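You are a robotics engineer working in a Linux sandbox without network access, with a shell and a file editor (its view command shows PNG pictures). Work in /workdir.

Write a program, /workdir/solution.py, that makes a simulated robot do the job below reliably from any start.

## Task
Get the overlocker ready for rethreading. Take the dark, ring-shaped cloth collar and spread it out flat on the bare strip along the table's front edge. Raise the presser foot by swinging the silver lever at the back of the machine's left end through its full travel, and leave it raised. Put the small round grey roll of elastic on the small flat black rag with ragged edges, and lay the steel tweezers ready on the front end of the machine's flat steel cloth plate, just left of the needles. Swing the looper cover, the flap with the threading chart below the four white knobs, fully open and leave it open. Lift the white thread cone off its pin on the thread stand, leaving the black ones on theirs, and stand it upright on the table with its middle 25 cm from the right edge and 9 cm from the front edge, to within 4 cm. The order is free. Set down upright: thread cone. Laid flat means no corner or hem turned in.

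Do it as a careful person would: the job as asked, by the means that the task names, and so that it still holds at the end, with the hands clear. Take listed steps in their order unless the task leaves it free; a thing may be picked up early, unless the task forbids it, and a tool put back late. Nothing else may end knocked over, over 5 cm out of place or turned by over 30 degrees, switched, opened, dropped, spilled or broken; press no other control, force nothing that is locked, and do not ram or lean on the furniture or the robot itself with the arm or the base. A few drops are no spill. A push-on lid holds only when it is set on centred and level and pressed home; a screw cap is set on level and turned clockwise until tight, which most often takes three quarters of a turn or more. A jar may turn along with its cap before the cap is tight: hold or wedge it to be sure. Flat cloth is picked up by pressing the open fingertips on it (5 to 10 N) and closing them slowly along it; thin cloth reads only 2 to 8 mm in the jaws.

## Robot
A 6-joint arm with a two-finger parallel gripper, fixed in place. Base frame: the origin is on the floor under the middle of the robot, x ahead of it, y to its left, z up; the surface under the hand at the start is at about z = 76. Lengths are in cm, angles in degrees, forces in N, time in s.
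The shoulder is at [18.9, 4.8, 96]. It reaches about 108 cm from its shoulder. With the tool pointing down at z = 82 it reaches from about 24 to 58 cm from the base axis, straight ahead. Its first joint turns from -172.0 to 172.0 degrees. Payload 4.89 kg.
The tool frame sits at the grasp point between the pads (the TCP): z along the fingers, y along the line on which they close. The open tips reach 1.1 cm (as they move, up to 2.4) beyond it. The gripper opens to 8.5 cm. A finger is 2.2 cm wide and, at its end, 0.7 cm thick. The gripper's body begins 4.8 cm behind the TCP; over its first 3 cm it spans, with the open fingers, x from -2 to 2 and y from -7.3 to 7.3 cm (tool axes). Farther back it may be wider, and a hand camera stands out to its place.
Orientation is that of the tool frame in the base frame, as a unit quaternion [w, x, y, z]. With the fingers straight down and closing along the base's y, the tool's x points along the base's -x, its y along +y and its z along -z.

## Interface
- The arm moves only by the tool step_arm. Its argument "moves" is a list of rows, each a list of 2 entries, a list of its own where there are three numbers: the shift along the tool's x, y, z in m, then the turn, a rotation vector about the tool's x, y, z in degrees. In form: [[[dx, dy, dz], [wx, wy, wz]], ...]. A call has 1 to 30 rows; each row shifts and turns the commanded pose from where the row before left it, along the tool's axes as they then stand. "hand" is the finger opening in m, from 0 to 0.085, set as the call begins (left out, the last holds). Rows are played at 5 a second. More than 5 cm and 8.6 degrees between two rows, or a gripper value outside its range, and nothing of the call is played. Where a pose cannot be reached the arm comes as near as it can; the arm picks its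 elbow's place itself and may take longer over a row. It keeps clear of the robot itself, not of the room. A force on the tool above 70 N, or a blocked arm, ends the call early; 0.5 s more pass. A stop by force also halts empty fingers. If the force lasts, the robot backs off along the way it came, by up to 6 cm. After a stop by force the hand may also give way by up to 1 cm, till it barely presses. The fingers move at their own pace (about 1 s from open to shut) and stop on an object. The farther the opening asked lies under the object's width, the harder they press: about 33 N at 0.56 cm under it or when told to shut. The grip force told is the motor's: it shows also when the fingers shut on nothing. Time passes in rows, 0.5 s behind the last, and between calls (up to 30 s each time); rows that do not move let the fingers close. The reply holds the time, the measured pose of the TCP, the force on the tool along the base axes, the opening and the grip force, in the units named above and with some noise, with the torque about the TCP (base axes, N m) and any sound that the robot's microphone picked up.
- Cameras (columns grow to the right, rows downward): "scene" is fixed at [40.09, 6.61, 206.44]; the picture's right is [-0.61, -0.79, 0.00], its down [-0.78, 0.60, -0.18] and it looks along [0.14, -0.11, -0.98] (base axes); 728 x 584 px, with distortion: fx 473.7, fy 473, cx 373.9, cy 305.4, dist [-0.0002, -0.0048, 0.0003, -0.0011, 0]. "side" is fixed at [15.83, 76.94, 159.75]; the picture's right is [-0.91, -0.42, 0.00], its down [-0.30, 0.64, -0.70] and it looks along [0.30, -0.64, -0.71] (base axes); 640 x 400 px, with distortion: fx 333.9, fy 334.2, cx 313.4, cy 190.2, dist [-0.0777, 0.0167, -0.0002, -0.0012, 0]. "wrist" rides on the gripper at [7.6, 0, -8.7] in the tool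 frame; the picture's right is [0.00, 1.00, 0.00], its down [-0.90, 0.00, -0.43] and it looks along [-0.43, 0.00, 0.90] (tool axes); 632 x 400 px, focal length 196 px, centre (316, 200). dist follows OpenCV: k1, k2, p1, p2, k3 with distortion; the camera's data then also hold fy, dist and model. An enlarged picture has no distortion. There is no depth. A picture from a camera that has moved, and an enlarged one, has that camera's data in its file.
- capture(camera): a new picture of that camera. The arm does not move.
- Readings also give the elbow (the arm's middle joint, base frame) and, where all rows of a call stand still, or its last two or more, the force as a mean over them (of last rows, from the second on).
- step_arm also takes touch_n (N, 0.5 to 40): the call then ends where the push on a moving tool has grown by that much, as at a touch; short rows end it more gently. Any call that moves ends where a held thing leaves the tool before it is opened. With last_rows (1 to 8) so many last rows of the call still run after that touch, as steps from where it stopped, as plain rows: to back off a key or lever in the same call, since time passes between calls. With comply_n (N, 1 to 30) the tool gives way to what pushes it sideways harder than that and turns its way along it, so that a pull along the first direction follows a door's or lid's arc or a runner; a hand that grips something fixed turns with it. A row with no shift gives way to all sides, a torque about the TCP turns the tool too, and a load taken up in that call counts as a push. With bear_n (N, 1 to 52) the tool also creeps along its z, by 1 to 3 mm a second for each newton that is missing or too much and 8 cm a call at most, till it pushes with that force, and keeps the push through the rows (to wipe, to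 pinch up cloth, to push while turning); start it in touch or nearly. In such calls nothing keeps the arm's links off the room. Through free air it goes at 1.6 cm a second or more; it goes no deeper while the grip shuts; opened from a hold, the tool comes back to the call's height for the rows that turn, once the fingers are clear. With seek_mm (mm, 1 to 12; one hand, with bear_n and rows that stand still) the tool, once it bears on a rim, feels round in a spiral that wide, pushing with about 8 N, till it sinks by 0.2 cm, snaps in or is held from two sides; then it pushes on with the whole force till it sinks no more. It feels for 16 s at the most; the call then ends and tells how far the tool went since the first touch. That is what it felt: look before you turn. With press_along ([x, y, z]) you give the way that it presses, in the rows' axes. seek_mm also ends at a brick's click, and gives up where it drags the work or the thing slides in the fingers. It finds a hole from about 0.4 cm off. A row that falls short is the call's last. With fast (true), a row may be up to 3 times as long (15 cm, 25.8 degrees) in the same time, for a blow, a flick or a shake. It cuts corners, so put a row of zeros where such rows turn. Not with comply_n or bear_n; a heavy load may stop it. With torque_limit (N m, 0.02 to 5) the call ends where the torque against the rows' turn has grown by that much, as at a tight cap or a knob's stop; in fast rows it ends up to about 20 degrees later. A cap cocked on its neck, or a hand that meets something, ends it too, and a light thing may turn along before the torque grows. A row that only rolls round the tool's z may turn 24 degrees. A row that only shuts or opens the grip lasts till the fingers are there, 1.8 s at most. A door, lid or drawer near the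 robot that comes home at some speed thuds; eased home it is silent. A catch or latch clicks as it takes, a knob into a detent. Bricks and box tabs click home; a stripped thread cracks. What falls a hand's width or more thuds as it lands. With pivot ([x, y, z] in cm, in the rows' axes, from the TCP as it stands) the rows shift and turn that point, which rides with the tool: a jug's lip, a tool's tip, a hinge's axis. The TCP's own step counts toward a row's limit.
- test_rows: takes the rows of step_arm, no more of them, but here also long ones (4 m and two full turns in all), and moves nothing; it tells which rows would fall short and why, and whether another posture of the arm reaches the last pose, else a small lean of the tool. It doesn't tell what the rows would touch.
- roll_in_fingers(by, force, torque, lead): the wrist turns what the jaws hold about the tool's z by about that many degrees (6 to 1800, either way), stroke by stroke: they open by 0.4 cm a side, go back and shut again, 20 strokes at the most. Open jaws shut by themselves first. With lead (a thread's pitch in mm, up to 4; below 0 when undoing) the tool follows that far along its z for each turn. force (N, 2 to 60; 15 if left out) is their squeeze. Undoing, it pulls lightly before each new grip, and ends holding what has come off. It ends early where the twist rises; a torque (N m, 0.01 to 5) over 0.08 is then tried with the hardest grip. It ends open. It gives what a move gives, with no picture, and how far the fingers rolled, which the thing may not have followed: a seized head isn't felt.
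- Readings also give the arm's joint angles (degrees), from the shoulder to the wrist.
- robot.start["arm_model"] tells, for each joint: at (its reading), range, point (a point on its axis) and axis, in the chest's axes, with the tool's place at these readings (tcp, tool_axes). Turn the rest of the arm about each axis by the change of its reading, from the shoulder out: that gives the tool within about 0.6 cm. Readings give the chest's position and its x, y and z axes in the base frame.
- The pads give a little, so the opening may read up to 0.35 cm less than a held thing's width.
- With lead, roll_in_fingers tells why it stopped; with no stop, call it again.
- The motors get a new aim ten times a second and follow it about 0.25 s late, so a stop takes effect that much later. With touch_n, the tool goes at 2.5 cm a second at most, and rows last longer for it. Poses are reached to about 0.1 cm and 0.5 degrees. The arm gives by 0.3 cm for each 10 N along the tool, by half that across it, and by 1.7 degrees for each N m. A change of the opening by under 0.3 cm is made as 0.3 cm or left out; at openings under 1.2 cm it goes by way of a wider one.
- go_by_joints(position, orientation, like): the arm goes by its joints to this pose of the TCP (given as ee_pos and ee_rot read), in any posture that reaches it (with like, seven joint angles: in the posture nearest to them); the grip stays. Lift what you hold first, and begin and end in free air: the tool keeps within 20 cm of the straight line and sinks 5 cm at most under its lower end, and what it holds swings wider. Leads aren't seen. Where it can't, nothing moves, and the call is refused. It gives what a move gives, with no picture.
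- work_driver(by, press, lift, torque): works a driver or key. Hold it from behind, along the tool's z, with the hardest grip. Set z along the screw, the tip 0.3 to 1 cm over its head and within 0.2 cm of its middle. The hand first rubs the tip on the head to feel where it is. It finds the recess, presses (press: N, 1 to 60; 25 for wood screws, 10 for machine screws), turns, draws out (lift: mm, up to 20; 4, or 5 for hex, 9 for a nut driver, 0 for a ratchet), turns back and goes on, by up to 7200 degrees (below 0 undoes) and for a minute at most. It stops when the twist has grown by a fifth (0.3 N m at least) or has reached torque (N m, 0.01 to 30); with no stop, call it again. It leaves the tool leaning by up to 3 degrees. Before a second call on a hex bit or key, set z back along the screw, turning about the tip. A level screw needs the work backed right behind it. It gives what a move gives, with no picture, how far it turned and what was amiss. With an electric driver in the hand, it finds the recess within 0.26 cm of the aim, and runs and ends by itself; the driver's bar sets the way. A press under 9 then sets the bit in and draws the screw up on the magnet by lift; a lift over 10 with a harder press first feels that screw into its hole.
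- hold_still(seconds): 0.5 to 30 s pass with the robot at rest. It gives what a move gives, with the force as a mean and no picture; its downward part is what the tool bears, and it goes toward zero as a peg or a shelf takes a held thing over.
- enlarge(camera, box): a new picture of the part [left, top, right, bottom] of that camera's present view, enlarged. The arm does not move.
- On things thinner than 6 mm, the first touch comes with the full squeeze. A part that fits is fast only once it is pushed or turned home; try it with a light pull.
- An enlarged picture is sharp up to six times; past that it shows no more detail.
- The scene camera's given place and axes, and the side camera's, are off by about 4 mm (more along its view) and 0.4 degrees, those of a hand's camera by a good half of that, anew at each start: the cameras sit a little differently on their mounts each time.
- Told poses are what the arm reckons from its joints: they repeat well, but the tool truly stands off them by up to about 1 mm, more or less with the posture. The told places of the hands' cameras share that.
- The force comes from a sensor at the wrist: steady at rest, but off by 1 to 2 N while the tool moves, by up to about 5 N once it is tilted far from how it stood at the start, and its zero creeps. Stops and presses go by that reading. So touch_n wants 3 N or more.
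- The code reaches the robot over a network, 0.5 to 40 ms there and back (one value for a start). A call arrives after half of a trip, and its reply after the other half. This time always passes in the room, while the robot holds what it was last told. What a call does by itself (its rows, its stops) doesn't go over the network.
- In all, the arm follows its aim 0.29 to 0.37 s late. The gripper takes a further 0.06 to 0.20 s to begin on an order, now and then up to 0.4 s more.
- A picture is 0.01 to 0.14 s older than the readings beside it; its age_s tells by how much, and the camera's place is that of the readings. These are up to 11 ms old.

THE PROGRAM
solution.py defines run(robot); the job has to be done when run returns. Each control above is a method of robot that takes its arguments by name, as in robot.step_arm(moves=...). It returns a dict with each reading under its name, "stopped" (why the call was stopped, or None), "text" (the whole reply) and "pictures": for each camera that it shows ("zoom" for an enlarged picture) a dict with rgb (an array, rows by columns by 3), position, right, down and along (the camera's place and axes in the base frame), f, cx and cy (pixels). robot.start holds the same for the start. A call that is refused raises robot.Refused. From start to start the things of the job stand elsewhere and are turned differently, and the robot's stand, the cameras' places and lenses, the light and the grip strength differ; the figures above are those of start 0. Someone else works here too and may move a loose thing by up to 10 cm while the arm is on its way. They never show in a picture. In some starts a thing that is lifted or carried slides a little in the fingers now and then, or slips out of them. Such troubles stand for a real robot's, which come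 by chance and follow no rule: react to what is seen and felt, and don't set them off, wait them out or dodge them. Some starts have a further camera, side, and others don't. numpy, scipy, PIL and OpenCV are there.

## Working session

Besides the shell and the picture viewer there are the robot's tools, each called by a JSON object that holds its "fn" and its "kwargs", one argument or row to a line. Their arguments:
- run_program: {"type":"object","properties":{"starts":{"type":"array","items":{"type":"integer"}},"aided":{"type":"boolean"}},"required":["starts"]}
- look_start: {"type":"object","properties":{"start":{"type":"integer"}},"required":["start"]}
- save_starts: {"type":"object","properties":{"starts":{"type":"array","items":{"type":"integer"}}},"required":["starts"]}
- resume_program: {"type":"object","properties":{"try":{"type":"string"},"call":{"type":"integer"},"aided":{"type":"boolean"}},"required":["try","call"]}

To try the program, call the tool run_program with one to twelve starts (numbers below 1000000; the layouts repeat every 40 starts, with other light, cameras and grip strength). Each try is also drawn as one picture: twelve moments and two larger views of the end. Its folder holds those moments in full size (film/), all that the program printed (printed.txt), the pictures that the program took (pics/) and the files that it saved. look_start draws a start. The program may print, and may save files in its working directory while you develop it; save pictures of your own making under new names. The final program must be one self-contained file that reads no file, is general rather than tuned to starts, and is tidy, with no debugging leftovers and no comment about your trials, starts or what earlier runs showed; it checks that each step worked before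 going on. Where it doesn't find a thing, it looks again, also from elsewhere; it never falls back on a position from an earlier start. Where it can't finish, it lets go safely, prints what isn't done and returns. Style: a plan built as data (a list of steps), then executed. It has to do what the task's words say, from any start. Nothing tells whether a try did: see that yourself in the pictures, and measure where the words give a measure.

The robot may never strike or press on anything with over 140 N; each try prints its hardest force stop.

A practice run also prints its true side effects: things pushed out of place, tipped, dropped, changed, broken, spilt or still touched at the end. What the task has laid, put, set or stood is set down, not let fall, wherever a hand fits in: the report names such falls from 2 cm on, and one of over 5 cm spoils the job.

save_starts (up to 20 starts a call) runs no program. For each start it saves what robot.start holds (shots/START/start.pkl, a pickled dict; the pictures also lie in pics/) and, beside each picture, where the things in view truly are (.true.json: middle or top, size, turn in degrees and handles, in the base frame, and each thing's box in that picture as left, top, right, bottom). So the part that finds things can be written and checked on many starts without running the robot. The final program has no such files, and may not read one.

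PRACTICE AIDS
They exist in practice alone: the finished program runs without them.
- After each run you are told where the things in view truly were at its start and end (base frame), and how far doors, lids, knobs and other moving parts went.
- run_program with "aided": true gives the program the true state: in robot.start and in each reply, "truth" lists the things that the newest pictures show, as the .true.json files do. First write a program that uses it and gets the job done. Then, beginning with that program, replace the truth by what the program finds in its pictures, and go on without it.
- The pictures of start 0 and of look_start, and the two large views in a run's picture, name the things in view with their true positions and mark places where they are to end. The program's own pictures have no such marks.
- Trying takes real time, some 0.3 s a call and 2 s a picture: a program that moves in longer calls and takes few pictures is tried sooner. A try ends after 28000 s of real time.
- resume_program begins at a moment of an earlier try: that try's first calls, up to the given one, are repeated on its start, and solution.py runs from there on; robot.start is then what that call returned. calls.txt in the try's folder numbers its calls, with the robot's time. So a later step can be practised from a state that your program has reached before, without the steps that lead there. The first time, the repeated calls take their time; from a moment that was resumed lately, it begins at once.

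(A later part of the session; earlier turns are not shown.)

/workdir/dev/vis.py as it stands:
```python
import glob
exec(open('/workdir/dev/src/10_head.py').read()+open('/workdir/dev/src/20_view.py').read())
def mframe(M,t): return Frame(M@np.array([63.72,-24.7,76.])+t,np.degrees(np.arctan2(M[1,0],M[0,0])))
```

```bash
cd /workdir; cat dev/src/30_hand.py
```

```text
# ---------------------------------------------------------------------------------------------- the hand

class Hand:
    """Moves the gripper through poses (place, axes) of a frame and takes pictures with its camera."""
    STILL = [[0, 0, 0], [0, 0, 0]]

    def __init__(self, robot):
        self.robot, self.reading = robot, robot.start
        self.frame = Frame(TABLE_HEIGHT * UP)
        self.camera_offset = np.zeros(3)
        self.loaded = False
        self.way_out = []

    @property
    def place(self):
        return self.frame.from_base(self.reading["ee_pos"])

    @property
    def axes(self):
        w, x, y, z = self.reading["ee_rot"]
        return self.frame.axes.T @ Rotation.from_quat([x, y, z, w]).as_matrix()

    @property
    def opening(self):
        return self.reading["opening"]

    @property
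    def force(self):
        return np.asarray(self.reading["force"], float) @ self.frame.axes

    def reach_to(self, point):
        """The level distance of a point from the arm's first axis."""
        pivot = self.frame.from_base(vec(6, 0, 0))
        return np.linalg.norm((point - pivot)[..., :2], axis=-1)

    def rows(self, way, step, turn=8.4):
        place, axes, rows = self.place, self.axes, []
        for goal, goal_axes in way:
            spin = Rotation.from_matrix(axes.T @ goal_axes).as_rotvec()
            count = max(1, int(np.ceil(max(np.linalg.norm(goal - place) / step, np.degrees(np.linalg.norm(spin)) / turn))))
            for _ in range(count):
                rows.append([(axes.T @ (goal - place) / count / 100).tolist(), np.degrees(spin / count).tolist()])
                axes = axes @ Rotation.from_rotvec(spin / count).as_matrix()
            place = goal
        return rows

    def can_reach(self, *way):
        return "would fall short" not in self.robot.test_rows(moves=self.rows(way, 15, 25)[:30])["text"]

    def play(self, rows, opening=None, **options):
        """Plays rows; returns whether they ended at a touch."""
        if opening is not None:
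            options["hand"] = opening / 100
        for first in range(0, len(rows), 30):
            self.reading = self.robot.step_arm(moves=rows[first:first + 30], **options)
            reason = self.reading["stopped"]
            if reason and "touch_n" in options and "as was asked" in reason:
                return True
            if reason:
                raise Trouble(reason)
        return False

    def move(self, *way, step=4.9, opening=None):
        """Goes through free air."""
        self.play(self.rows(way, step), opening)
        if np.linalg.norm(self.place - way[-1][0]) > 1.5:
            raise Trouble("a pose was out of reach")

    def feel(self, *way, force=4.0, step=0.5):
        """Goes slowly until the push has grown by a force; returns whether it did."""
        return self.play(self.rows(way, step), touch_n=force)

    def shift(self, *offsets, step=2.0):
        self.move(*[(self.place + offset, self.axes) for offset in offsets], step=step)

    def lower(self, depth, force=4.0, step=0.5):
        return self.feel((self.place - depth * UP, self.axes), force=force, step=step)

    def wait(self, rows=2, opening=None, press=None):
        """Stands still, for the fingers to move; with press, bearing down with that force."""
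        options = {"bear_n": press, "press_along": (-UP @ self.axes).tolist()} if press else {}
        self.play([self.STILL] * rows, opening, **options)

    def grip(self, thinnest, thickest, opening=0.0, press=None):
        self.wait(4, opening, press)
        if not thinnest < self.opening < thickest:
            raise Trouble(f"the fingers closed to {self.opening:.2f} cm, which is not the thing")
        self.loaded = True

    def release(self, opening, press=None):
        self.loaded = False
        self.wait(3, opening, press)

    def travel(self, *way, opening=None):
        """Goes to the first pose over the top of everything that is on the front of the table, then on."""
        here, there = self.place, way[0][0]
        if np.linalg.norm((there - here)[:2]) > 12:
            ends = [(here, self.axes), way[0]]
            way = [(vec(p[0], p[1], CRUISE_HEIGHT), axes) for p, axes in ends if p[2] < CRUISE_HEIGHT - 2] + list(way)
        self.move(*way, opening=opening)

    def enter(self, *way, opening=None):
        """Goes in close to the machine by a way that withdraw takes back."""
        self.way_out = list(way[::-1])
        self.travel(*way, opening=opening)

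    def withdraw(self):
        way, self.way_out = self.way_out, []
        if way:
            self.move(*way)

    def let_go(self):
        """Sets down whatever is still held, opens a little and backs off to free air."""
        self.wait()
        if self.loaded and self.opening > 0.1:
            self.lower(self.place[2] - 1.5, step=1.0)
        self.release(min(FULL_OPENING, self.opening + 2.5))
        self.feel((self.place - 7 * self.axes[:, 2] + 2 * UP, self.axes), force=15, step=1.0)
        self.withdraw()

    def zoom(self, target, half, lowest=0.07):
        """An enlarged wrist picture of what lies within half (1.6 times that sideways) of a target."""
        x, y, depth = CAMERA_AXES @ ((target - self.place) @ self.axes - CAMERA_PLACE)
        u, v, size = 316 + 196 * x / depth, 200 + 196 * y / depth, 196 * half / depth
        box = np.clip([u - 1.58 * size, v - size, u + 1.58 * size, v + size], 0, [632, 400, 632, 400])
        picture = self.robot.enlarge(camera="wrist", box=[int(b) for b in box])["pictures"]["zoom"]
        return View(picture, self.frame, self.camera_offset, lowest)

    @staticmethod
    def viewpoint(target, distance, azimuth, elevation):
        """The pose from which the camera sees a target clear of the fingers."""
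        axes = lean(azimuth, 80 - elevation)
        sight = heading(azimuth) * np.cos(np.radians(elevation)) - UP * np.sin(np.radians(elevation))
        return target - distance * sight - axes @ CAMERA_PLACE, axes

    def look(self, target, half, distance, azimuth=0, elevation=80):
        self.travel(self.viewpoint(target, distance, azimuth, elevation))
        return self.zoom(target, half)

    def look_down(self, target, half):
        """Looks at a part of the table from above, keeping off the machine and within reach."""
        place, axes = self.viewpoint(target, 2.9 * half, 0, 80)
        place[0] = min(place[0], -11 if place[1] > -18 else -5)
        while self.reach_to(place) < 29:
            place[0] += 1
        self.travel((place, axes))
        return self.zoom(target, half)
```

```bash
cd /workdir; cat dev/src/40_job.py
```

```text
# ---------------------------------------------------------------------------------------------- the steps

class Job:
    """The hand, and what has been learned of the workplace."""

    def __init__(self, robot):
        self.robot, self.hand = robot, Hand(robot)
        self.table = None
        self.seen = {}
        self.lever_before = None
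        self.at_stop = set()
        self.collar_lays = 0
        self.cone_tries = 0
        self.random = np.random.default_rng(0)

    def on_table(self, x, y):
        return self.table.to_base(vec(x, y, 0))

    def last_seen(self, name):
        return [self.seen[name]] if name in self.seen else []

    def search(self, name, finder, close_half):
        """Finds a loose thing on the table and looks at it from near by; returns what was found and the view."""
        spots = [vec(-15, -2, 0), vec(-15, -26, 0), vec(-15, 24, 0)]
        spots += [self.on_table(13, y) for y in (45, 20, 70, 95)]
        for spot in self.last_seen(name) + spots:
            found = finder(self.hand.look_down(spot, 14), spot, 14)
            if found is not None:
                self.seen[name] = spot = np.atleast_2d(found)[0]
                view = self.hand.look_down(spot, close_half)
                found = finder(view, spot, close_half)
                if found is not None:
                    return found, view
        raise Trouble(f"the {name} was not found")


# The workplace

def find_table_corner(job):
    hand, scene = job.hand, job.robot.start["pictures"]["scene"]
    base = Frame(TABLE_HEIGHT * UP)
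    for aside in (15, 35, -10, None):
        azimuth, front, right = find_table(View(scene, base))
        if front is not None and right is not None:
            return base.child(heading(azimuth) * front + heading(azimuth + 90) * right, azimuth)
        if aside is not None:
            hand.frame = base.child(np.zeros(3), azimuth if front is not None else 0)
            hand.move((vec(40, hand.place[1], hand.place[2]), hand.axes), (vec(40, aside, hand.place[2]), DOWN))
            scene = job.robot.capture(camera="scene")["pictures"]["scene"]
    raise Trouble("the table's edges were not found")


def calibrate_camera(hand):
    hand.move((vec(20, hand.place[1], hand.place[2]), hand.axes), opening=FULL_OPENING)
    for y in (80, 92, 68):
        hand.travel((vec(17, y, 26), DOWN), (vec(17, y, 14), DOWN))
        offset = camera_offset(hand.robot.enlarge(camera="wrist", box=[211, 180, 421, 313])["pictures"]["zoom"])
        if offset is not None:
            hand.camera_offset = offset
            return


def find_machine(hand):
    for x, y in ((42, 45), (42, 70), (42, 25), (42, 90)):
        first = hand.look(vec(x, y, 14), 13, 28, 0, 32)
        rays = find_knobs(first)
        if rays is None:
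            continue
        row = np.mean([first.eye + ray * (KNOB_HEIGHT - first.eye[2]) / ray[2] for ray in rays], axis=0)
        views = [hand.look(row - 3 * UP, 8, 25, azimuth, 32) for azimuth in (0, -35)]
        rays = [find_knobs(view) for view in views]
        if all(found is not None for found in rays):
            dots = np.array([crossing([view.eye for view in views], pair) for pair in zip(*rays)])
            askew = azimuth_of(dots[-1] - dots[0]) - 90
            return hand.frame.child(dots.mean(0) * [1, 1, 0], askew / 2 if abs(askew) < 1.5 else askew)
    raise Trouble("the machine's knobs were not found")


def survey(job):
    hand = job.hand
    hand.frame = table = find_table_corner(job)
    calibrate_camera(hand)
    hand.frame = machine = find_machine(hand)
    job.table = Frame(machine.from_base(table.origin), table.azimuth - machine.azimuth)


def workplace_is_known(job):
    return job.table is not None


# The roll of elastic

def locate_rag(job):
    spots = [vec(-5, -24, 0), job.on_table(22, 22), job.on_table(22, 50)]
    for spot in job.last_seen("rag") + spots:
        view = job.hand.look_down(spot, 14)
        rag = find_rag(view, spot, 14)
        if rag is not None:
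            job.seen["rag"] = rag
            return rag, view
    raise Trouble("the rag was not found")


def put_roll_on_rag(job):
    hand, opening = job.hand, 6.0
    roll, view = job.search("roll", find_roll, 7)
    closing = min(heading(np.arange(0.0, 180.0, 15.0)),
                  key=lambda d: clutter(view, finger_marks(roll, d, opening)) + 0.08 * abs(d[0]))
    axes = upright(closing) if roll[0] < -6 else lean(0, 15)
    at = roll + 0.3 * UP - axes[:, 2] * tip_reach(2 * ROLL_RADIUS)
    hand.move((at + 7 * UP, axes), (at + 2 * UP, axes), opening=opening)
    if hand.feel((at, axes)) and hand.place[2] > at[2] + 0.3:
        raise Trouble("the fingers came down on something beside the roll")
    hand.grip(3.2, 4.5)
    hand.shift(4 * UP)
    over = locate_rag(job)[0] + (at - roll)
    hand.move((over + 8 * UP, axes), (over + 2.5 * UP, axes), step=3)
    if not hand.lower(3.5, force=3, step=0.4):
        raise Trouble("the roll met nothing to lie on")
    hand.release(5.5)
    hand.shift(7 * UP)
    job.seen["roll"] = job.seen["rag"]


def roll_is_on_rag(job):
    rag, view = locate_rag(job)
    roll = find_roll(view, rag, 5, floor=0.2)
    return roll is not None and np.linalg.norm((roll - rag)[:2]) < 2.5


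# The collar

PLATE_GATE = (vec(-18, 19, 22), DOWN)


def look_at_plate(hand):
    hand.enter(PLATE_GATE)
    return hand.look(PLATE_MIDDLE, 7.5, 22, 0, 50)


def pinch(hand, point, axes):
    """Presses the slightly open fingertips on cloth and closes them on it."""
    opening = 2.4
    at = point - tip_reach(opening) * axes[:, 2] - (0.66 * axes[:, 0] if axes[2, 2] > -0.99 else 0)
    hand.move((at + 6 * UP, axes), (at + 2.5 * UP, axes), opening=opening)
    if not hand.lower(3.5):
        raise Trouble("there was nothing under the fingers to pinch")
    hand.wait(3, press=6)
    hand.grip(0.08, 1.6, press=6)


def lay_out(job, side, run, sweep, step):
    """Lowers the hanging collar on to the strip while drawing it along, so that it trails out flat."""
    hand, along, across = job.hand, side * job.table.axes[:, 1], job.table.axes[:, 0]
    end = job.table.to_base(COLLAR_GOAL) + 6.5 * along + 3.6 * UP - across * sweep / 2
    start = end - along * run * COLLAR_LENGTH + (COLLAR_LENGTH - 1.1) * UP
    hand.move((start + 3 * UP, DOWN), (start, DOWN), step=4)
    way = []
    for done in np.linspace(0, 1, 9)[1:]:
        swept = max(0, 2 * done - 1)
        way.append((start + (end - start) * done + across * sweep * swept,
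                    lean(-side * swept * np.degrees(np.arctan(sweep / 14)), 0)))
    hand.move(*way, step=step)
    hand.lower(2)
    hand.release(2.4, press=4)
    hand.shift(4 * UP)
    job.collar_lays += 1
    job.seen["collar"] = job.table.to_base(COLLAR_GOAL)


def locate_collar(job):
    spots = [job.table.to_base(COLLAR_GOAL), vec(-12, 22, 0), job.on_table(15, 65), vec(-12, 45, 0), vec(-15, 0, 0)]
    for spot in job.last_seen("collar") + spots:
        for _ in range(2):
            found = find_collar(job.hand.look_down(spot, 13), spot, 13, job.table)
            if found is None:
                break
            cloth, cut_off = found
            spot = cloth.middle
            if not cut_off and all(np.linalg.norm(spot - rag) > 6 for rag in job.last_seen("rag")):
                job.seen["collar"] = spot
                return cloth
    raise Trouble("the collar was not found")


def choose_hem(job, cloth):
    """A place to take the collar by and the outward direction there: its thin end if that shows."""
    narrow = cloth.narrow_end()
    wanted = heading(job.random.uniform(0, 360) if narrow is None else azimuth_of(narrow) + job.random.normal(0, 6))
    outward = cloth.rim - (cloth.middle if narrow is None else cloth.hole)
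    outward[:, 2] = 0
    distance = np.linalg.norm(outward, axis=1)
    outward /= distance[:, None]
    awkward = (job.hand.reach_to(cloth.rim) < 26.5) | (cloth.rim[:, 0] > -6)
    best = np.argmax(outward @ wanted + (0.15 * distance if narrow is None else 0) - 5 * awkward)
    direction = unit(outward[best] + cloth.normals[best])
    return cloth.rim[best] * [1, 1, 0] - 1.2 * direction + 0.2 * UP, direction


def spread_collar(job):
    hand = job.hand
    band = None if job.collar_lays else find_draped_band(look_at_plate(hand))
    if band is not None:
        pinch(hand, band, lean(0, 30))
        hand.shift(vec(-1, 1, 5), vec(-5, 3, 13), step=1.5)
        hand.way_out = []
        lay_out(job, -1, run=1.3, sweep=6.5, step=2)
        return
    hand.withdraw()
    hem, outward = choose_hem(job, locate_collar(job))
    axes = upright(outward)
    pinch(hand, hem, axes)
    hand.shift(19 * UP, step=3)
    lay_out(job, np.sign(outward @ axes[:, 1]), run=1.7, sweep=0, step=3.5)


def collar_is_spread(job):
    cloth = locate_collar(job)
    depth = job.table.from_base(cloth.rim)[:, 0]
    on_strip = depth.min() > 1 and depth.max() < STRIP_DEPTH + 0.5
    return on_strip and cloth.is_flat(0.955 if job.collar_lays < 12 else 0.935)


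# The tweezers

TWEEZERS_AZIMUTH = 54.0


def pick_tweezers(job):
    """Takes the tweezers where the fingers have room; returns how far from their middle, along the tool's x."""
    hand, opening = job.hand, 2.2
    (middle, heel), view = job.search("tweezers", find_tweezers, 9)
    across = np.cross(UP, heel)
    axes = upright(across)
    offsets = sorted((0.0, 4.7, 2.5, -2.5, -4.5), key=lambda offset: clutter(
        view, finger_marks(middle + offset * heel, across, opening)) + 0.015 * abs(offset - 0.5))
    for offset in offsets:
        at = middle + offset * heel + (tip_reach(opening) + 0.17) * UP
        hand.move((at + 5 * UP, axes), (at + 2.5 * UP, axes), opening=opening)
        if not hand.feel((at, axes), step=0.4) or hand.place[2] < at[2] + 0.2:
            hand.grip(0.12, 1.3)
            return offset * float(heel @ axes[:, 0])
        hand.shift(3 * UP)
    raise Trouble("the fingers found no room beside the tweezers")


def lay_tweezers_on_plate(job):
    hand = job.hand
    offset = pick_tweezers(job)
    hand.shift(4 * UP, step=1.5)
    hand.move((hand.place + vec(-3, 0, 5), DOWN))
    axes = tool_axes(lean(TWEEZERS_AZIMUTH - 90, 25)[:, 2], heading(TWEEZERS_AZIMUTH) * (1 if offset > 0 else -1))
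    at = PLATE_MIDDLE + vec(-0.1, 0.3, 0.45) + offset * axes[:, 0] - 2.4 * axes[:, 2]
    hand.move((vec(-16, 6, 13), DOWN))
    hand.enter((vec(-15, 17, 14), DOWN), (vec(-11, 19, 13), axes))
    hand.move((at + 2.5 * UP, axes), step=3)
    if not hand.lower(3.5, force=3, step=0.3):
        raise Trouble("the tweezers met nothing to lie on")
    hand.shift(0.15 * UP)
    hand.release(1.8)
    hand.shift(UP - 3 * axes[:, 2], step=1.5)
    hand.withdraw()
    del job.seen["tweezers"]


def tweezers_are_on_plate(job):
    view = look_at_plate(job.hand)
    job.hand.withdraw()
    found = find_tweezers(view, PLATE_MIDDLE, 7, PLATE_HEIGHT, np.arange(-18.0, 19.0, 2.0) + TWEEZERS_AZIMUTH)
    return found is not None and np.linalg.norm(found[0] - PLATE_MIDDLE) < 3.5


# The presser foot's lever

LEVER_GATE = (vec(-14, 33, 28), DOWN)


def lever_picture(hand):
    """The log brightness over the space that the lever's handle swings through."""
    hand.enter(LEVER_GATE)
    view = hand.look(LEVER_PIVOT + vec(0, 5, -2), 5, 30, -35, 25)
    swing, radius = np.meshgrid(np.radians(np.arange(-6.0, 47.0)), np.arange(4.0, 7.0, 0.1))
    tone = view.sample(LEVER_PIVOT + np.dstack([0 * swing, radius * np.cos(swing), -radius * np.sin(swing)]))
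    return tone - np.median(tone)


def raise_presser_foot(job):
    hand, axes = job.hand, lean(-90, 10)

    def pad(angle):
        """The pose in which the shut fingertips lie on the handle at an angle of its swing."""
        return LEVER_PIVOT + turn_about([-1, 0, 0], angle) @ vec(0, 6.2, 0.5) - tip_reach(0) * axes[:, 2], axes

    if job.lever_before is None:
        job.lever_before = lever_picture(hand)
    hand.enter(LEVER_GATE, (vec(-4, 33, 28), axes), (LEVER_PIVOT + vec(0, 11, 9), axes), opening=0)
    hand.move(pad(-15), step=2)
    touched = hand.feel(*[pad(angle) for angle in range(-10, 56, 5)], force=12)
    if touched and hand.place[2] < pad(LEVER_TRAVEL - 8)[0][2]:
        job.at_stop.add("lever")
    hand.shift(vec(0, 2, 2))
    hand.withdraw()


def presser_foot_is_raised(job):
    if "lever" not in job.at_stop:
        return False
    change = np.abs(lever_picture(job.hand) - job.lever_before)
    job.hand.withdraw()
    return min(change[:, :13].mean(), change[:, -13:].mean()) > 0.08


# The looper cover

def on_cover(angle, up, out):
    """A point of the cover, given from its hinge, with the cover opened by an angle."""
    return COVER_HINGE + turn_about([0, -1, 0], angle) @ vec(out, 0, up)


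def cover_is_ajar(job):
    """Whether the dark panel behind the cover shows in place of the pale chart."""
    view = job.hand.look(vec(0, 1, 8), 10, 28, 0, 32)
    y, z = np.meshgrid(np.arange(-4.0, 6.0, 0.2), np.arange(6.0, 9.0, 0.2))
    panel = np.nanmedian(view.sample(np.dstack([np.full(y.shape, 4.5), y, z])))
    return panel < np.percentile(view.tone, 75) - 0.8


def pull_cover_ajar(hand):
    axes = lean(0, 58)

    def tab(angle, out):
        return on_cover(angle, 11.45, out) + 1.1 * axes[:, 0] - 2.3 * axes[:, 2], axes

    hand.move(tab(0, -7), tab(0, -1.2), opening=5)
    if not hand.feel(tab(0, 1), step=0.3):
        raise Trouble("the cover was not where the fingers felt for it")
    out = hand.place[0] - tab(0, 0)[0][0] - 0.2
    hand.move(tab(0, out))
    hand.grip(2.8, 4.0, opening=2)
    hand.loaded = False
    hand.feel(*[tab(angle, out - angle / 80) for angle in range(3, 34, 3)], force=25, step=0.7)
    hand.release(5)
    hand.shift(vec(-3, 0, 4))


def open_cover(job):
    hand, axes = job.hand, lean(0, 40)

    def rim(angle, depth):
        return on_cover(angle, 11.7, 2.4) - 1.1 * axes[:, 0] + (depth - tip_reach(0)) * axes[:, 2], axes

    if not cover_is_ajar(job):
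        pull_cover_ajar(hand)
    hand.move(rim(27, -2), opening=0)
    hand.feel(rim(27, 1.3), force=5)
    touched = hand.feel(*[rim(angle, 1.3) for angle in range(30, 92, 3)], force=12, step=0.7)
    if touched and hand.place[2] < rim(COVER_TRAVEL - 6, 1.3)[0][2]:
        job.at_stop.add("cover")
    hand.shift(vec(0.5, 0, 1.5), vec(-4, 0, 9))


def cover_is_open(job):
    return "cover" in job.at_stop and cover_is_ajar(job)


# The thread cone

STAND_GATE = (vec(-14, -18, 30), lean(-20, 55))


def locate_cone_on_stand(hand):
    hand.enter(STAND_GATE)
    for target in (vec(14, -32, 23), vec(20, -20, 23), vec(8, -42, 23)):
        views = [hand.look(target, 11.5, 33, azimuth, 15) for azimuth in (-15, -45)]
        foot = find_cone(views, target, 10, np.arange(15.0, 17.1, 0.5))
        if foot is not None:
            return foot
    return None


def grip_cone(hand, foot, axes):
    at = foot + CONE_GRIP * UP
    hand.move((at - 9 * axes[:, 2], axes), opening=8)
    if hand.feel((at - 0.3 * axes[:, 2], axes), force=5, step=1):
        raise Trouble("the fingers met something on their way round the cone")
    hand.grip(3.3, 4.7, opening=3)


def cone_in_hand(hand):
    """The held cone's foot and its axis, which may have slid and tipped between the fingers."""
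    at, across = hand.place + 0.3 * hand.axes[:, 2], hand.axes[:, 1]
    view = hand.zoom(at - 6 * UP, 9, lowest=np.inf)

    def pose(v):
        axis = turn_about(across, v[1]) @ UP
        return at - axis * v[0] + across * v[2], axis

    def likeness(v):
        return float(cone_likeness(view, *pose(v)))

    guess = max(((length, tilt, 0) for length in np.arange(5.0, 12.5, 0.25) for tilt in np.arange(-40.0, 41.0, 4.0)),
                key=likeness)
    best, score = polish(likeness, guess, [0.15, 2, 0.1])
    return pose(best if score > 0.45 else (CONE_GRIP, 0, 0))


def lift_cone_off_pin(job, foot):
    hand, lift = job.hand, (PIN_HEIGHT + 1.1) * UP
    at = foot + CONE_GRIP * UP
    grips = [(0, 67), (-10, 67), (-20, 69), (-32, 73)]
    grips = [grip for grip in grips[:-1] if hand.can_reach((at, lean(*grip)), (at + lift + UP, lean(*grip)))] + grips[-1:]
    azimuth, tilt = grips[job.cone_tries % len(grips)]
    job.cone_tries += 1
    axes = lean(azimuth, tilt)
    grip_cone(hand, foot, axes)
    at = hand.place
    if hand.feel((at + lift, axes), force=12, step=1.5):
        raise Trouble("the cone or its thread caught on the way up")
    slid = foot[2] + lift[2] - cone_in_hand(hand)[0][2]
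    if slid > 0.5:
        lift = lift + min(slid, 3) * UP
        hand.feel((at + lift, axes), force=12)
    aside = lean(-55, tilt)
    way = [(at + lift + vec(-2, -1.5, 0), axes), (at + lift + vec(-4, -2.5, -3.8), lean(0.85 * azimuth - 8, tilt)),
           (at + vec(-7, -2.5, 8), lean(0.6 * azimuth - 22, tilt)), (at + vec(-11, -1.5, 7), aside)]
    if hand.feel(way[0], force=6):
        hand.move((at + lift, axes))
        raise Trouble("the cone did not come clear of its pin")
    hand.move(*way[1:], step=1.5)
    hand.way_out = []
    hand.feel((hand.place - 11 * vec(0.62, 0.68, 0.38), aside), force=30)
    return tilt


def stand_cone_on_table(job):
    hand, goal = job.hand, job.table.to_base(CONE_GOAL)
    facing = np.interp(hand.reach_to(goal), [29, 43, 60], [40, 25, 10])
    foot = job.seen.pop("cone", None)
    if foot is not None:
        tilt = 67
        grip_cone(hand, foot, lean(facing, tilt))
        hand.shift(3 * UP)
    else:
        foot = locate_cone_on_stand(hand)
        if foot is None:
            raise Trouble("the white cone was not found")
        tilt = lift_cone_off_pin(job, foot)
        hand.move((vec(-12, -33, 18), lean((facing - 55) / 2, tilt)), step=3)
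    hand.move((goal + vec(9, -5, 15), lean(facing, tilt)), (goal + 14 * UP, lean(facing, tilt)), step=3)
    foot, axis = cone_in_hand(hand)
    upend = Rotation.from_rotvec(np.cross(axis, UP)).as_matrix() if axis[2] < 0.99 else np.eye(3)
    hand.move((goal + 2 * UP + upend @ (hand.place - foot), upend @ hand.axes), step=2)
    if not hand.lower(5, force=3, step=0.4):
        raise Trouble("the cone met nothing to stand on")
    hand.release(7.5)
    back = -unit(hand.axes[:, 2] * [1, 1, 0])
    hand.shift(5 * back + 2 * UP, 6 * back + 10 * UP)


def cone_stands_at_goal(job):
    hand, goal = job.hand, job.table.to_base(CONE_GOAL)
    foot = find_cone([hand.zoom(goal + 4 * UP, 11, lowest=np.inf)], goal, 7, [0.0])
    if foot is not None and np.linalg.norm((foot - goal)[:2]) > 2.0:
        job.seen["cone"] = foot * [1, 1, 0]
        return False
    return foot is not None


# ---------------------------------------------------------------------------------------------- the plan

Step = namedtuple("Step", "goal act check tries")

PLAN = [
    Step("find the table and the machine", survey, workplace_is_known, 2),
    Step("put the roll of elastic on the rag", put_roll_on_rag, roll_is_on_rag, 6),
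    Step("spread the collar flat on the front strip", spread_collar, collar_is_spread, 40),
    Step("lay the tweezers on the cloth plate", lay_tweezers_on_plate, tweezers_are_on_plate, 6),
    Step("raise the presser foot", raise_presser_foot, presser_foot_is_raised, 3),
    Step("open the looper cover", open_cover, cover_is_open, 3),
    Step("stand the white cone on the table", stand_cone_on_table, cone_stands_at_goal, 5),
]


def carry_out(job, step):
    """Acts and checks until the step has worked or its tries are used up."""
    for _ in range(step.tries):
        try:
            step.act(job)
            if step.check(job):
                return True
        except Exception as trouble:
            print(f"{step.goal}: {trouble!r}")
            try:
                job.hand.let_go()
            except (Trouble, job.robot.Refused) as further:
                print(f"backing off: {further}")
    return False


def run(robot):
    job, undone = Job(robot), []
    for step in PLAN:
        if (step.act is not survey and not workplace_is_known(job)) or not carry_out(job, step):
            undone.append(step.goal)
    print("Not done: " + "; ".join(undone) if undone else "All done.")
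```

View /workdir/dev/m.png

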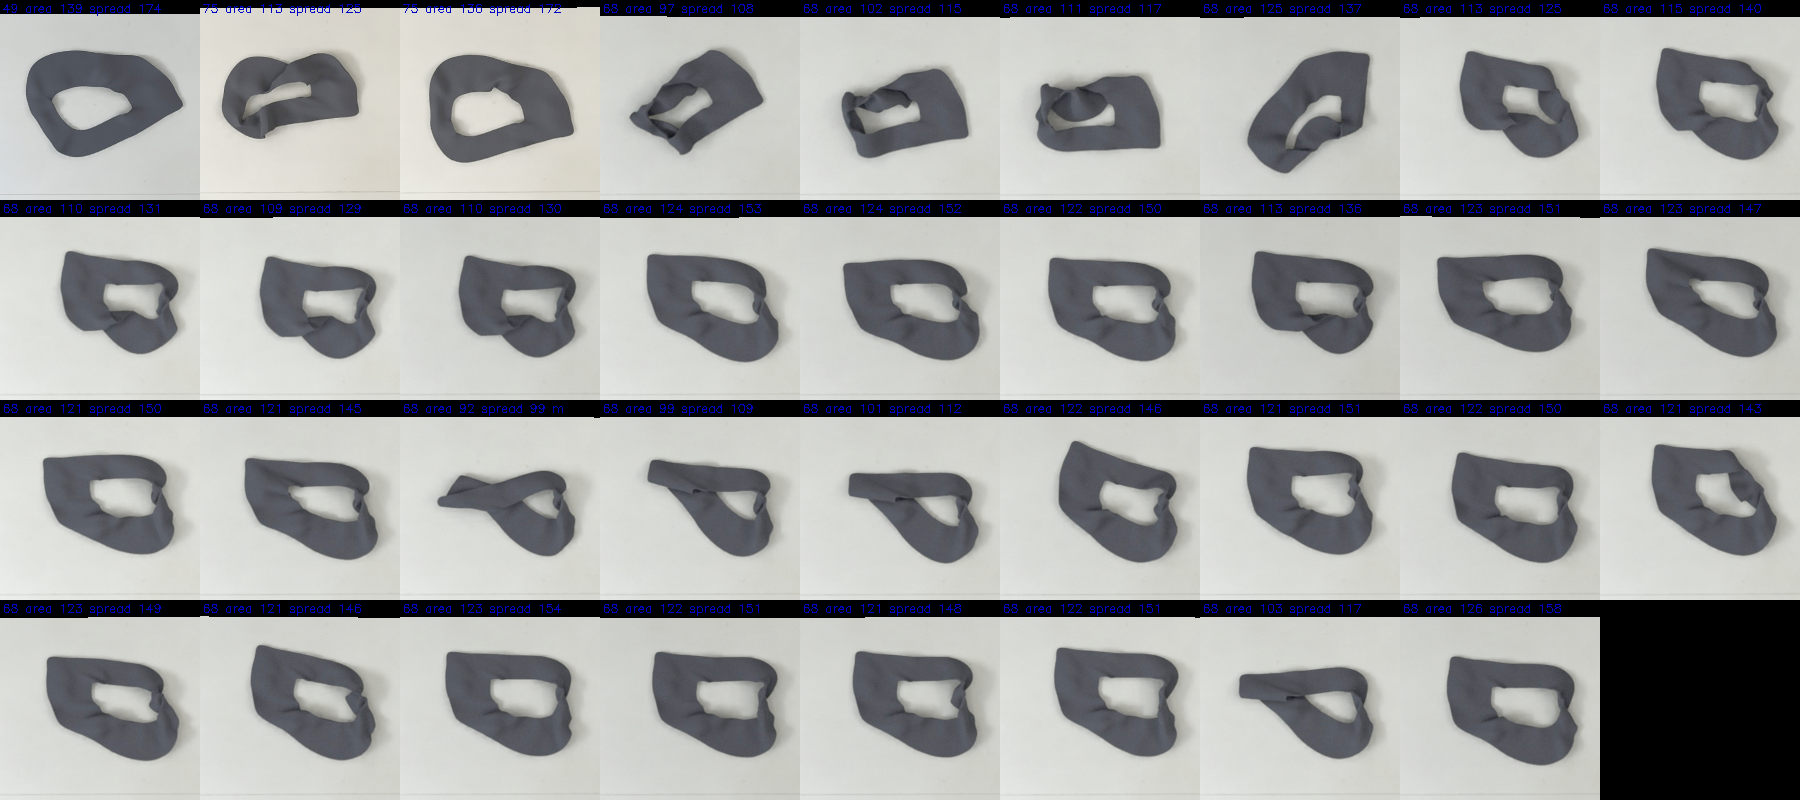

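```bash
cd /workdir; ls; ls dev; cat dev/vw.py dev/logs.py; ls tries 2>/dev/null | tail -5; cat dev/mock.py
```

```text
dev
pics
runs
shots
solution.py
start0
build.sh
cl.py
cl2.py
cl3.py
common.py
devlog.py
e1.py
e10.py
e11.py
e12.py
e13.py
e14.py
e15.py
e16.py
e2.py
e3.py
e4.py
e5.py
e6.py
e7.py
e8.py
e9.py
k1.py
k2.py
k3.py
k4.py
kin.py
lib0.py
lib1.py
logs.py
m.png
m2.png
mk.sh
mock.py
mont.py
showfirst.py
showlog.py
src
starts_tab.py
t_cone0.py
t_fing.py
t_fing2.py
t_flat.py
t_grip.py
t_table.py
t_vis.py
t_vis2.py
tags.py
tri1.py
vis.py
vw.py
from vis import *
import pickle
from logs import sheet,dirs
def views(d):
    out={}
    with open(f'/workdir/runs/{d}/views.pkl','rb') as f:
        while True:
            try: n,dd,a,p,R,o,az=pickle.load(f)
            except Exception: return out
            v=View.__new__(View); v.__dict__.update(dd); v.rgb=cv2.imdecode(dd['rgb'],1)[...,::-1].astype(np.float32); v.tone=np.log(v.rgb.mean(2)+10); v.args=a; v.place=p; v.tool=R; out[n]=v
def top(v,c,half,z=0.4,size=200,gamma=0.55,txt=''):
    P=grid(c,half,half,2*half/(size-1),z); im=np.dstack([np.nan_to_num(v.sample(P,v.rgb[...,k])) for k in (2,1,0)]); im=(255*(im/255)**gamma).astype(np.uint8).copy()
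    cv2.putText(im,txt,(2,12),0,0.4,(200,0,0),1); return im
def pic(v,w=470,txt=''):
    im=v.rgb[...,::-1].astype(np.uint8); h=int(w*400/632); s=min(w/im.shape[1],h/im.shape[0]); im=cv2.resize(im,None,fx=s,fy=s,interpolation=cv2.INTER_AREA); o=np.zeros((h,w,3),np.uint8); o[:im.shape[0],:im.shape[1]]=im[:h,:w]
    cv2.putText(o,txt,(2,12),0,0.45,(0,0,255),1); return o
def logged(d,name):
    return [(int(l.split('#')[1].split()[0]),l.split(None,2)[2].strip()) for l in open(f'/workdir/runs/{d}/log.txt') if l.strip().startswith(name+' #')]
import pickle,glob,cv2,numpy as np,sys
def read(d):
    L=[]
    with open(f'/workdir/runs/{d}/log2.pkl','rb') as f:
        while True:
            try: L.append(pickle.load(f))
            except Exception: return L
def dirs(*ns): return [d.split('/')[-1] for n in ns for d in sorted(glob.glob(f'/workdir/runs/{n}_start*'),key=lambda d:int(d.split('start')[1]))]
def tile(S,nxt=None,txt='',size=200):
    im=(255*(S['im'][:,:,::-1]/255.)**0.5).astype(np.uint8).copy()
    px=lambda p:tuple(int(v) for v in ((np.array(p[:2])-S['o'])/0.1)[::-1])
    for i,c in enumerate(S.get('C',[])): cv2.putText(im,str(i),px(c),0,0.5,(0,255,0),1)
    if nxt and 'q' in nxt: q=np.array(nxt['q']); cv2.arrowedLine(im,px(q),px(q+2*np.array(nxt['n'])),(0,0,255),2,tipLength=0.3); cv2.circle(im,px(q),3,(0,0,255),-1)
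    im=cv2.resize(im,(size,size),interpolation=cv2.INTER_AREA); cv2.putText(im,txt,(2,12),0,0.38,(200,0,0),1); return im
def sheet(tiles,cols,out='/workdir/dev/m.png'):
    tiles=list(tiles)
    while len(tiles)%cols: tiles.append(tiles[0]*0)
    cv2.imwrite(out,np.vstack([np.hstack(tiles[k:k+cols]) for k in range(0,len(tiles),cols)]))
def pairs(*ns):
    for d in dirs(*ns):
        try: L=read(d)
        except FileNotFoundError: continue
        for k in range(1,len(L)): yield L[k-1][1],L[k][0],L[k][1],(d,k)
flat=lambda S:S['err']<1.0 and S['area']>122
import sys,os,pickle,traceback,numpy as np,cv2
from scipy.spatial.transform import Rotation as Rot
os.chdir('/tmp'); 
G={}; exec(''.join(open(f'/workdir/dev/src/{f}').read() for f in sorted(os.listdir('/workdir/dev/src'))),G)
class Refused(Exception): pass
class R:
    Refused=Refused
    def __init__(s):
        s.start=pickle.load(open('/workdir/shots/0/start.pkl','rb')); s.p=np.array(s.start['ee_pos']); w,x,y,z=s.start['ee_rot']; s.R=Rot.from_quat([x,y,z,w]); s.op=8.5; s.n=0
    def step_arm(s,moves,hand=None,touch_n=None,bear_n=None,press_along=None):
        assert 1<=len(moves)<=30; s.n+=1
        for d,w in moves:
            assert np.linalg.norm(d)<=0.05 and np.linalg.norm(w)<=8.6,(d,w); s.p=s.p+s.R.apply(d)*100; s.R=s.R*Rot.from_rotvec(np.radians(w))
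        st=None; fr=[f.name for f in traceback.extract_stack()]; line=[f.line for f in traceback.extract_stack() if f.filename=='<string>']
        if hand is not None:
            assert 0<=hand<=0.085; s.op=hand*100
            if 'grip' in fr: s.op=3.9 if 'put_roll_on_rag' in fr or 'grip_cone' in fr else 3.4 if 'open_cover' in fr else 0.4
        if touch_n and ('lower' in fr or 'raise_presser_foot' in fr or 'open_cover' in fr): st='as was asked'
        x,y,z,w=s.R.as_quat(); return dict(ee_pos=s.p.tolist(),ee_rot=[w,x,y,z],opening=s.op,force=[0,0,0],moment=[0,0,0],stopped=st,clock=0,text='',grasp_force=0)
    def test_rows(s,moves): assert len(moves)<=30; return dict(text='every row is in reach')
    def capture(s,camera): return dict(pictures=s.start['pictures'])
    def enlarge(s,camera,box):
        assert 0<=box[0]<box[2]<=632 and 0<=box[1]<box[3]<=400,box
        k=632/(box[2]-box[0]); A=s.R.apply(G['CAMERA_AXES'])
        return dict(pictures=dict(zoom=dict(rgb=np.random.randint(150,200,(400,632,3),np.uint8),position=s.p+s.R.apply(G['CAMERA_PLACE']),right=A[0],down=A[1],along=A[2],f=196*k,cx=(316-box[0])*k,cy=(200-box[1])*k)))
v=G['vec']; rng=np.random.default_rng(int(sys.argv[1]) if len(sys.argv)>1 else 0); P=float(sys.argv[2]) if len(sys.argv)>2 else 0
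def patch(n,f):
    o=G[n]
    def g(*a,**k): o(*a,**k); return None if rng.random()<P else f(*a,**k)
    G[n]=g
def knobs(view):
    d=np.array([[0,y,17.65] for y in (-4.8,-1.6,1.6,4.8)])+[41.7,45.3,0]-view.eye; return [G['unit'](x) for x in d]
patch('find_knobs',knobs); patch('find_rag',lambda *a:v(-3.5,-22.6,0)); patch('find_roll',lambda vw,c,h,floor=0:v(-3.5,-22.6,.2) if floor else v(-15,0,0))
patch('find_tweezers',lambda vw,c,h,floor=0,az=0:(G['PLATE_MIDDLE'] if floor else v(-20,0,0),G['heading'](rng.uniform(0,360))))
patch('find_draped_band',lambda vw:v(-1.3,18.4,6.6)); patch('find_cone',lambda vs,c,h,z:v(14.5,-32.7,16) if len(vs)>1 else c+v(rng.uniform(0,3),0,0))
def collar(vw,c,h,t):
    pts=G['grid'](t.to_base(G['COLLAR_GOAL']),13,13,.1,.4); m=np.zeros(pts.shape[:2],np.uint8); cv2.ellipse(m,(130,130),(int(rng.uniform(60,95)),65),0,0,360,1,-1)
    if rng.random()<.7: cv2.ellipse(m,(140,130),(40,25),0,0,360,0,-1)
    return G['Cloth'](m>0,pts),False
patch('find_collar',collar)
pr=print
def show(*a):
    pr(*a); e=sys.exc_info()[1]
    if e is not None and not isinstance(e,G['Trouble']): traceback.print_exc()
G['print']=show
r=R(); G['run'](r); print('calls',r.n)
```

```bash
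cd /workdir; cat dev/cl3.py | head -90; echo ------; cat dev/e16.py | head -60; ls runs | tail -40 | tr '\n' ' '
```

```text
def see2(A,cen,via=()):
    for k in range(3):
        A.mv(*via,([cen[0]+6.5,cen[1],96],DOWN),step=4.9,turn=8.5); via=(); r=wzoom(A,A.b([cen[0],cen[1],76]),13.5); c=r['pictures']['zoom']
        im=ortho_m(A,c,cen,12.5,76.4); g=im.astype(float).mean(2); m=(g<0.45*np.percentile(g,70)).astype(np.uint8)
        m[:max(0,int((22.6-cen[0]+12.5)/RES))]=0
        n,lab,st,ce=cv2.connectedComponentsWithStats(m); i=1+np.argmax(st[1:,4]); m=(lab==i).astype(np.uint8)
        mid=np.array(cen[:2])-12.5+ce[i][::-1]*RES
        if not(m[0].any() or m[-1].any() or m[:,0].any() or m[:,-1].any()): break
        if k<2: cen=mid
    C,_,t=own(A,r); d=np.r_[np.linalg.norm(C-np.roll(C,-1,0),axis=1),np.linalg.norm(C[:2]-C[2:],axis=1)]
    err=np.max(np.array([11.5,11.2,15.4,9.1,15,17.8])-d)
    return dict(im=im,m=m,o=np.array(cen[:2])-12.5,mid=mid,C=C,d=d,err=err,open=t['lies_open'],top=t['top_z'],area=m.sum()*RES**2,t=A.last['clock'])
def rec2(act,S):
    with open('log2.pkl','ab') as f: pickle.dump((act,S),f)
    open('log.txt','a').write('%s -> err %.1f open %.2f top %.1f area %.0f t %.0f\n'%(act,S['err'],S['open'],S['top'],S['area'],S['t']))
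def pinch3(A,q,n,op,bear=6):
    R,s=yawR(n); p=np.array([q[0],q[1],76.2+tipz(op)])
    A.mv((p+4*UP,R),(p+0.8*UP,R),hand=op/100,step=4.9,turn=8.5); A.mv((p-1*UP,R),step=0.5,touch_n=4)
    A.hold(2,bear_n=bear); L=A.hold(3,bear_n=bear,hand=0.0)
    return A.now()[0],R,s,L['opening']
def lay4(A,pre,s,c,op,hang=16,k=1.3,sweep=0,step=2,back=0):
    c=np.array([c[0],c[1],0.]); d=np.array([0,s,0.]); l=np.array([1.,0,0])
    e=c+d*(6.5+back)+[0,0,79.6]; a=e-d*hang*k+[0,0,hang-1.1]; off=-l*sweep/2
    A.mv(*pre,(a+off+3*UP,DOWN),(a+off,DOWN),step=4,turn=8.5)
    way=[]
    for f in np.linspace(0,1,9)[1:]:
        w=np.clip((f-0.5)*2,0,1); way.append((a+(e-a)*f+off+l*sweep*w,Rz(-s*w*np.arctan(sweep/14))@DOWN))
    if back: way.append((way[-1][0]-d*back,way[-1][1]))
    A.mv(*way,step=step)
    p,R=A.now(); A.mv((p-2*UP,R),step=0.5,touch_n=4)
    A.hold(2,bear_n=4,hand=op/100)
    return [(A.now()[0]+4*UP,R)]
------
def run(robot):
    A=X(robot,9); A.quiet=True; G,R=A.now(); A.hold(2); print(np.round(G,1),A.last['opening'],A.last['force'])
    for dz in (6,9,11,12,13,14,15,16,17):
        A.mv((G+[0,0,dz],R),step=1.5); L=A.hold(2); print(dz,L['force'],L['moment'])
        if dz in (9,13,15,17):
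            szoom(robot,'scene',A.b([74,-53,112]),9)
            try: szoom(robot,'side',A.b([74,-53,112]),10)
            except Exception: pass
            robot.capture(camera='wrist')
016_start16 016_start8 017_start8 018_start10 018_start13 018_start16 018_start18 018_start23 018_start25 018_start26 018_start27 018_start28 018_start29 018_start33 018_start8 019_start10 019_start13 019_start26 019_start27 019_start28 019_start8 020_start10 020_start13 020_start27 020_start28 020_start29 020_start8 021_start12 021_start27 021_start28 021_start3 021_start35 021_start9 022_start9 023_start49 023_start68 023_start75 024_start49 024_start68 024_start75 
```

```bash
cd /workdir; ls runs/024_start68 runs/024_start68/pics | head -20; stat -c '%y %n' runs/024_start*/log.txt runs/023_start*/log.txt runs/020_start*/log2.pkl; grep -h -i "left\|slip" runs/*/calls.txt | cut -c1-160 | sort | uniq -c | sort -rn | head; head -5 runs/024_start68/calls.txt | cut -c1-250; nproc
```

```text
runs/024_start68:
calls.txt
film
film.png
log.txt
pics
printed.txt
solution.py
views.pkl

runs/024_start68/pics:
000_scene.json
000_scene.png
000_side.json
000_side.png
000_wrist.json
000_wrist.png
004_zoom.json
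004_zoom.png
006_zoom.json
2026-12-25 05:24:57.665579917 +0000 runs/024_start49/log.txt
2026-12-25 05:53:38.504226144 +0000 runs/024_start68/log.txt
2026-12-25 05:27:51.750020268 +0000 runs/024_start75/log.txt
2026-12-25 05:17:17.872887039 +0000 runs/023_start49/log.txt
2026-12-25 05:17:02.509790666 +0000 runs/023_start68/log.txt
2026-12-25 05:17:01.805016492 +0000 runs/023_start75/log.txt
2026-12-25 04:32:58.893006451 +0000 runs/020_start10/log2.pkl
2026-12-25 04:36:20.704997388 +0000 runs/020_start13/log2.pkl
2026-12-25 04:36:22.592997303 +0000 runs/020_start27/log2.pkl
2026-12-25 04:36:43.764996352 +0000 runs/020_start28/log2.pkl
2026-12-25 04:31:36.793010138 +0000 runs/020_start29/log2.pkl
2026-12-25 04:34:46.109001636 +0000 runs/020_start8/log2.pkl
1 1.8 s step_arm
2 5.3 s step_arm
3 5.3 s enlarge
4 8.3 s step_arm
5 8.4 s enlarge
2
```

```bash
cd /workdir/dev; cat kin.py | head -50; cat k2.py | head -30; grep -n "out of reach\|fall short\|short" ../runs/024_start75/log.txt | head -5; grep -n "STEP\|CHECK" ../runs/024_start75/log.txt | head -40; cat ../runs/024_start75/printed.txt | cut -c1-200
```

```text
import numpy as np
from scipy.spatial.transform import Rotation as Rot
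from common import *
from lib0 import frame, unit, DOWN
# UR5e in base frame; joints (j1,j2,j3,j4,j5,j6) degrees as in the readings (third entry dropped)
def rot(a,t):
    a=np.asarray(a,float); K=np.array([[0,-a[2],a[1]],[a[2],0,-a[0]],[-a[1],a[0],0]]); return np.eye(3)+np.sin(t)*K+(1-np.cos(t))*K@K
LIM=np.array([[-170,170],[-95,112],[2,164],[-66,273],[-170,170],[-175,175]],float)
def fk(q):
    q=np.radians(q); o=np.array([6,0,96.]); f=np.array([np.cos(q[0]),np.sin(q[0]),0]); l=np.array([-f[1],f[0],0]); up=np.array([0,0,1.])
    d=lambda a: f*np.sin(a)+up*np.cos(a)
    sh=o+13.8*l; e0=sh+42.5*d(q[1]); e=e0-13.1*l; w1=e+39.2*d(q[1]+q[2]); w2=w1+12.7*l
    a=q[1]+q[2]-q[3]+np.pi/2; ax=d(a); wc=w2+10*ax
    z=l*np.cos(q[4])+d(a+np.pi/2)*np.sin(q[4])
    return dict(o=o,sh=sh,e0=e0,e=e,w1=w1,w2=w2,wc=wc,z=z,ax=ax,l=l,tcp=wc+24.2*z)
def ik(p,R,wrist=1):
    z=R[:,2]; wc=np.asarray(p,float)-24.2*z-[6,0,96]
    r=np.hypot(wc[0],wc[1])
    if r<13.5: return None
    q1=np.arctan2(wc[1],wc[0])-np.arcsin(13.4/r); f=np.array([np.cos(q1),np.sin(q1),0]); l=np.array([-f[1],f[0],0])
    q5=wrist*np.arccos(np.clip(z@l,-1,1)); ax=wrist*np.cross(z,l); 
    n=np.linalg.norm(ax)
    if n<1e-6: return None
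    ax/=n
    w=wc-10*ax; u,v=w@f,w[2]; D=np.hypot(u,v)
    c=(D*D-42.5**2-39.2**2)/(2*42.5*39.2)
    if abs(c)>1: return None
    q3=np.arccos(c); q2=np.arctan2(u,v)-np.arctan2(39.2*np.sin(q3),42.5+39.2*c)
    a=np.arctan2(ax@f,ax[2]); q4=q2+q3-a+np.pi/2
    q4=(np.degrees(q4)+76.5)%360-76.5
    x0=-ax; q6=np.arctan2(np.cross(x0,R[:,0])@z,x0@R[:,0])
    return np.array([np.degrees(q1),np.degrees(q2),np.degrees(q3),q4,np.degrees(q5),np.degrees(q6)])
def seg(a,b,r,n=None):
    n=n or int(np.linalg.norm(b-a)/2)+2
    return np.c_[np.linspace(a,b,n),np.full(n,r)]
def arm_spheres(q):
    k=fk(q); l=k['l']
    return dict(upper=seg(k['sh'],k['e0'],5.6),elbow=seg(k['e0']+2*l,k['e'],6.2),fore=seg(k['e'],k['w1'],4.4),
      w1=seg(k['w1']-2*l,k['w2'],4.6),w2=seg(k['w2']-2.5*k['ax'],k['wc'],4.6),w3=seg(k['wc']-2.5*k['z'],k['wc']+9*k['z'],4.6))
def hand_spheres(p,R,op=8.5):
    S=[]
    for z in (-13,-11): S.append([0,0,z,4.0])
    for y in (-2,0,2): S+= [[0,y,-8.5,3.0]]
    h=op/2
    for s in (-1,1):
        S+=[[0,s*(2.9+h*.55),-7,2.0],[0,s*(2.5+h*.65),-5,2.0],[0,s*(h+1.5),-3,1.5]]
    for y in (-3,0,3): S+=[[8.0,y,-10,1.9]]
    S+=[[5,0,-11.5,1.8]]
    S=np.array(S,float); S[:,:3]=S[:,:3]@R.T+p
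    return S
from kin import *
G=np.array([78.2,-57.4,100.])
def path(lay,way,op=5,skip=('cone','pin')):
    m=(99,''); cl=(99,''); hc=(99,''); qs=[]
    for (p,a,t),(p2,a2,t2) in zip(way,way[1:]):
        for f in np.linspace(0,1,6):
            q,c,h=check(lay,np.array(p)*(1-f)+np.array(p2)*f,lean(a+(a2-a)*f,t+(t2-t)*f),op,skip)
            if q is None: return (-99,'reach'),cl,hc
            L=LIM.copy(); L[2]=[12,159]; L[3,1]=262; L[4]=[12,160]
            mm=np.minimum(q-L[:,0],L[:,1]-q); m=min(m,(round(float(mm.min())),'J%d'%(mm.argmin()+1))); cl=min(cl,c); hc=min(hc,h)
    return m,cl,hc
def pick(az,t):
    z=lean(az,t)[:,2]
    return [(G-z*12,az,t),(G,az,t),(G+[0,0,15.8],az,t),(G+[-2,-1.5,15.8],az,t),(G+[-4,-2.5,12],az,t),(G+[-7,-2.5,8],az-8,t),(G+[-12,-2,6.5],-55,t),(G+[-16,-6,4],-55,t)]
def place(az,t):
    g=np.array([31,-45,84.]); return [(G+[-16,-6,4],-55,t),([52,-58,92],(-55+az)/2,t),([42,-52,87],az,t),(g,az,t),(g-lean(az,t)[:,2]*6,az,t),(g-lean(az,t)[:,2]*6+[0,0,10],az,t)]
if __name__=='__main__':
  for lay in LAY:
    a,tx,ty=lay; j=(np.array([6,0,0])-[tx,ty,0])@Rz(a); print('J1',np.round(j[:2]),'yaw',round(np.degrees(a)),'dist %.0f / %.0f'%(np.hypot(*(G-j)[:2]),np.hypot(31-j[0],-45-j[1])))
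    for t in (45,55,65,73):
        ok=[(az,)+path(lay,pick(az,t)) for az in (-35,-25,-15)]
        s=' '.join('%d:%s/%.0f/%.0f'%(az,m[0],c[0],h[0]) for az,m,c,h in ok if m[0]>0)
        if not s: continue
        ok=[(az,)+path(lay,place(az,t)) for az in range(-120,121,20)]
        print('   t',t,'pick',s,'| place',' '.join('%d:%s'%(az,m[0]) for az,m,c,h in ok if m[0]>3 and c[0]>2))
11:CHECK find the table and the machine True
12:STEP put the roll of elastic on the rag
26:STEP put the roll of elastic on the rag
42:STEP put the roll of elastic on the rag
56:STEP put the roll of elastic on the rag
61:STEP put the roll of elastic on the rag
66:STEP put the roll of elastic on the rag
80:STEP spread the collar flat on the front strip
96:CHECK spread the collar flat on the front strip False
97:STEP spread the collar flat on the front strip
112:CHECK spread the collar flat on the front strip True
113:STEP lay the tweezers on the cloth plate
136:CHECK lay the tweezers on the cloth plate True
137:STEP raise the presser foot
148:CHECK raise the presser foot True
149:STEP open the looper cover
165:CHECK open the looper cover True
166:STEP stand the white cone on the table
187:CHECK stand the white cone on the table False
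188:STEP stand the white cone on the table
203:STEP stand the white cone on the table
218:STEP stand the white cone on the table
233:STEP stand the white cone on the table
put the roll of elastic on the rag: Trouble('a pose was out of reach')
put the roll of elastic on the rag: Trouble('a pose was out of reach')
put the roll of elastic on the rag: Trouble('a pose was out of reach')
put the roll of elastic on the rag: Trouble('a pose was out of reach')
put the roll of elastic on the rag: Trouble('a pose was out of reach')
put the roll of elastic on the rag: Trouble('a pose was out of reach')
stand the white cone on the table: Trouble('the white cone was not found')
stand the white cone on the table: Trouble('the white cone was not found')
stand the white cone on the table: Trouble('the white cone was not found')
stand the white cone on the table: Trouble('the white cone was not found')
Not done: put the roll of elastic on the rag; stand the white cone on the table
```

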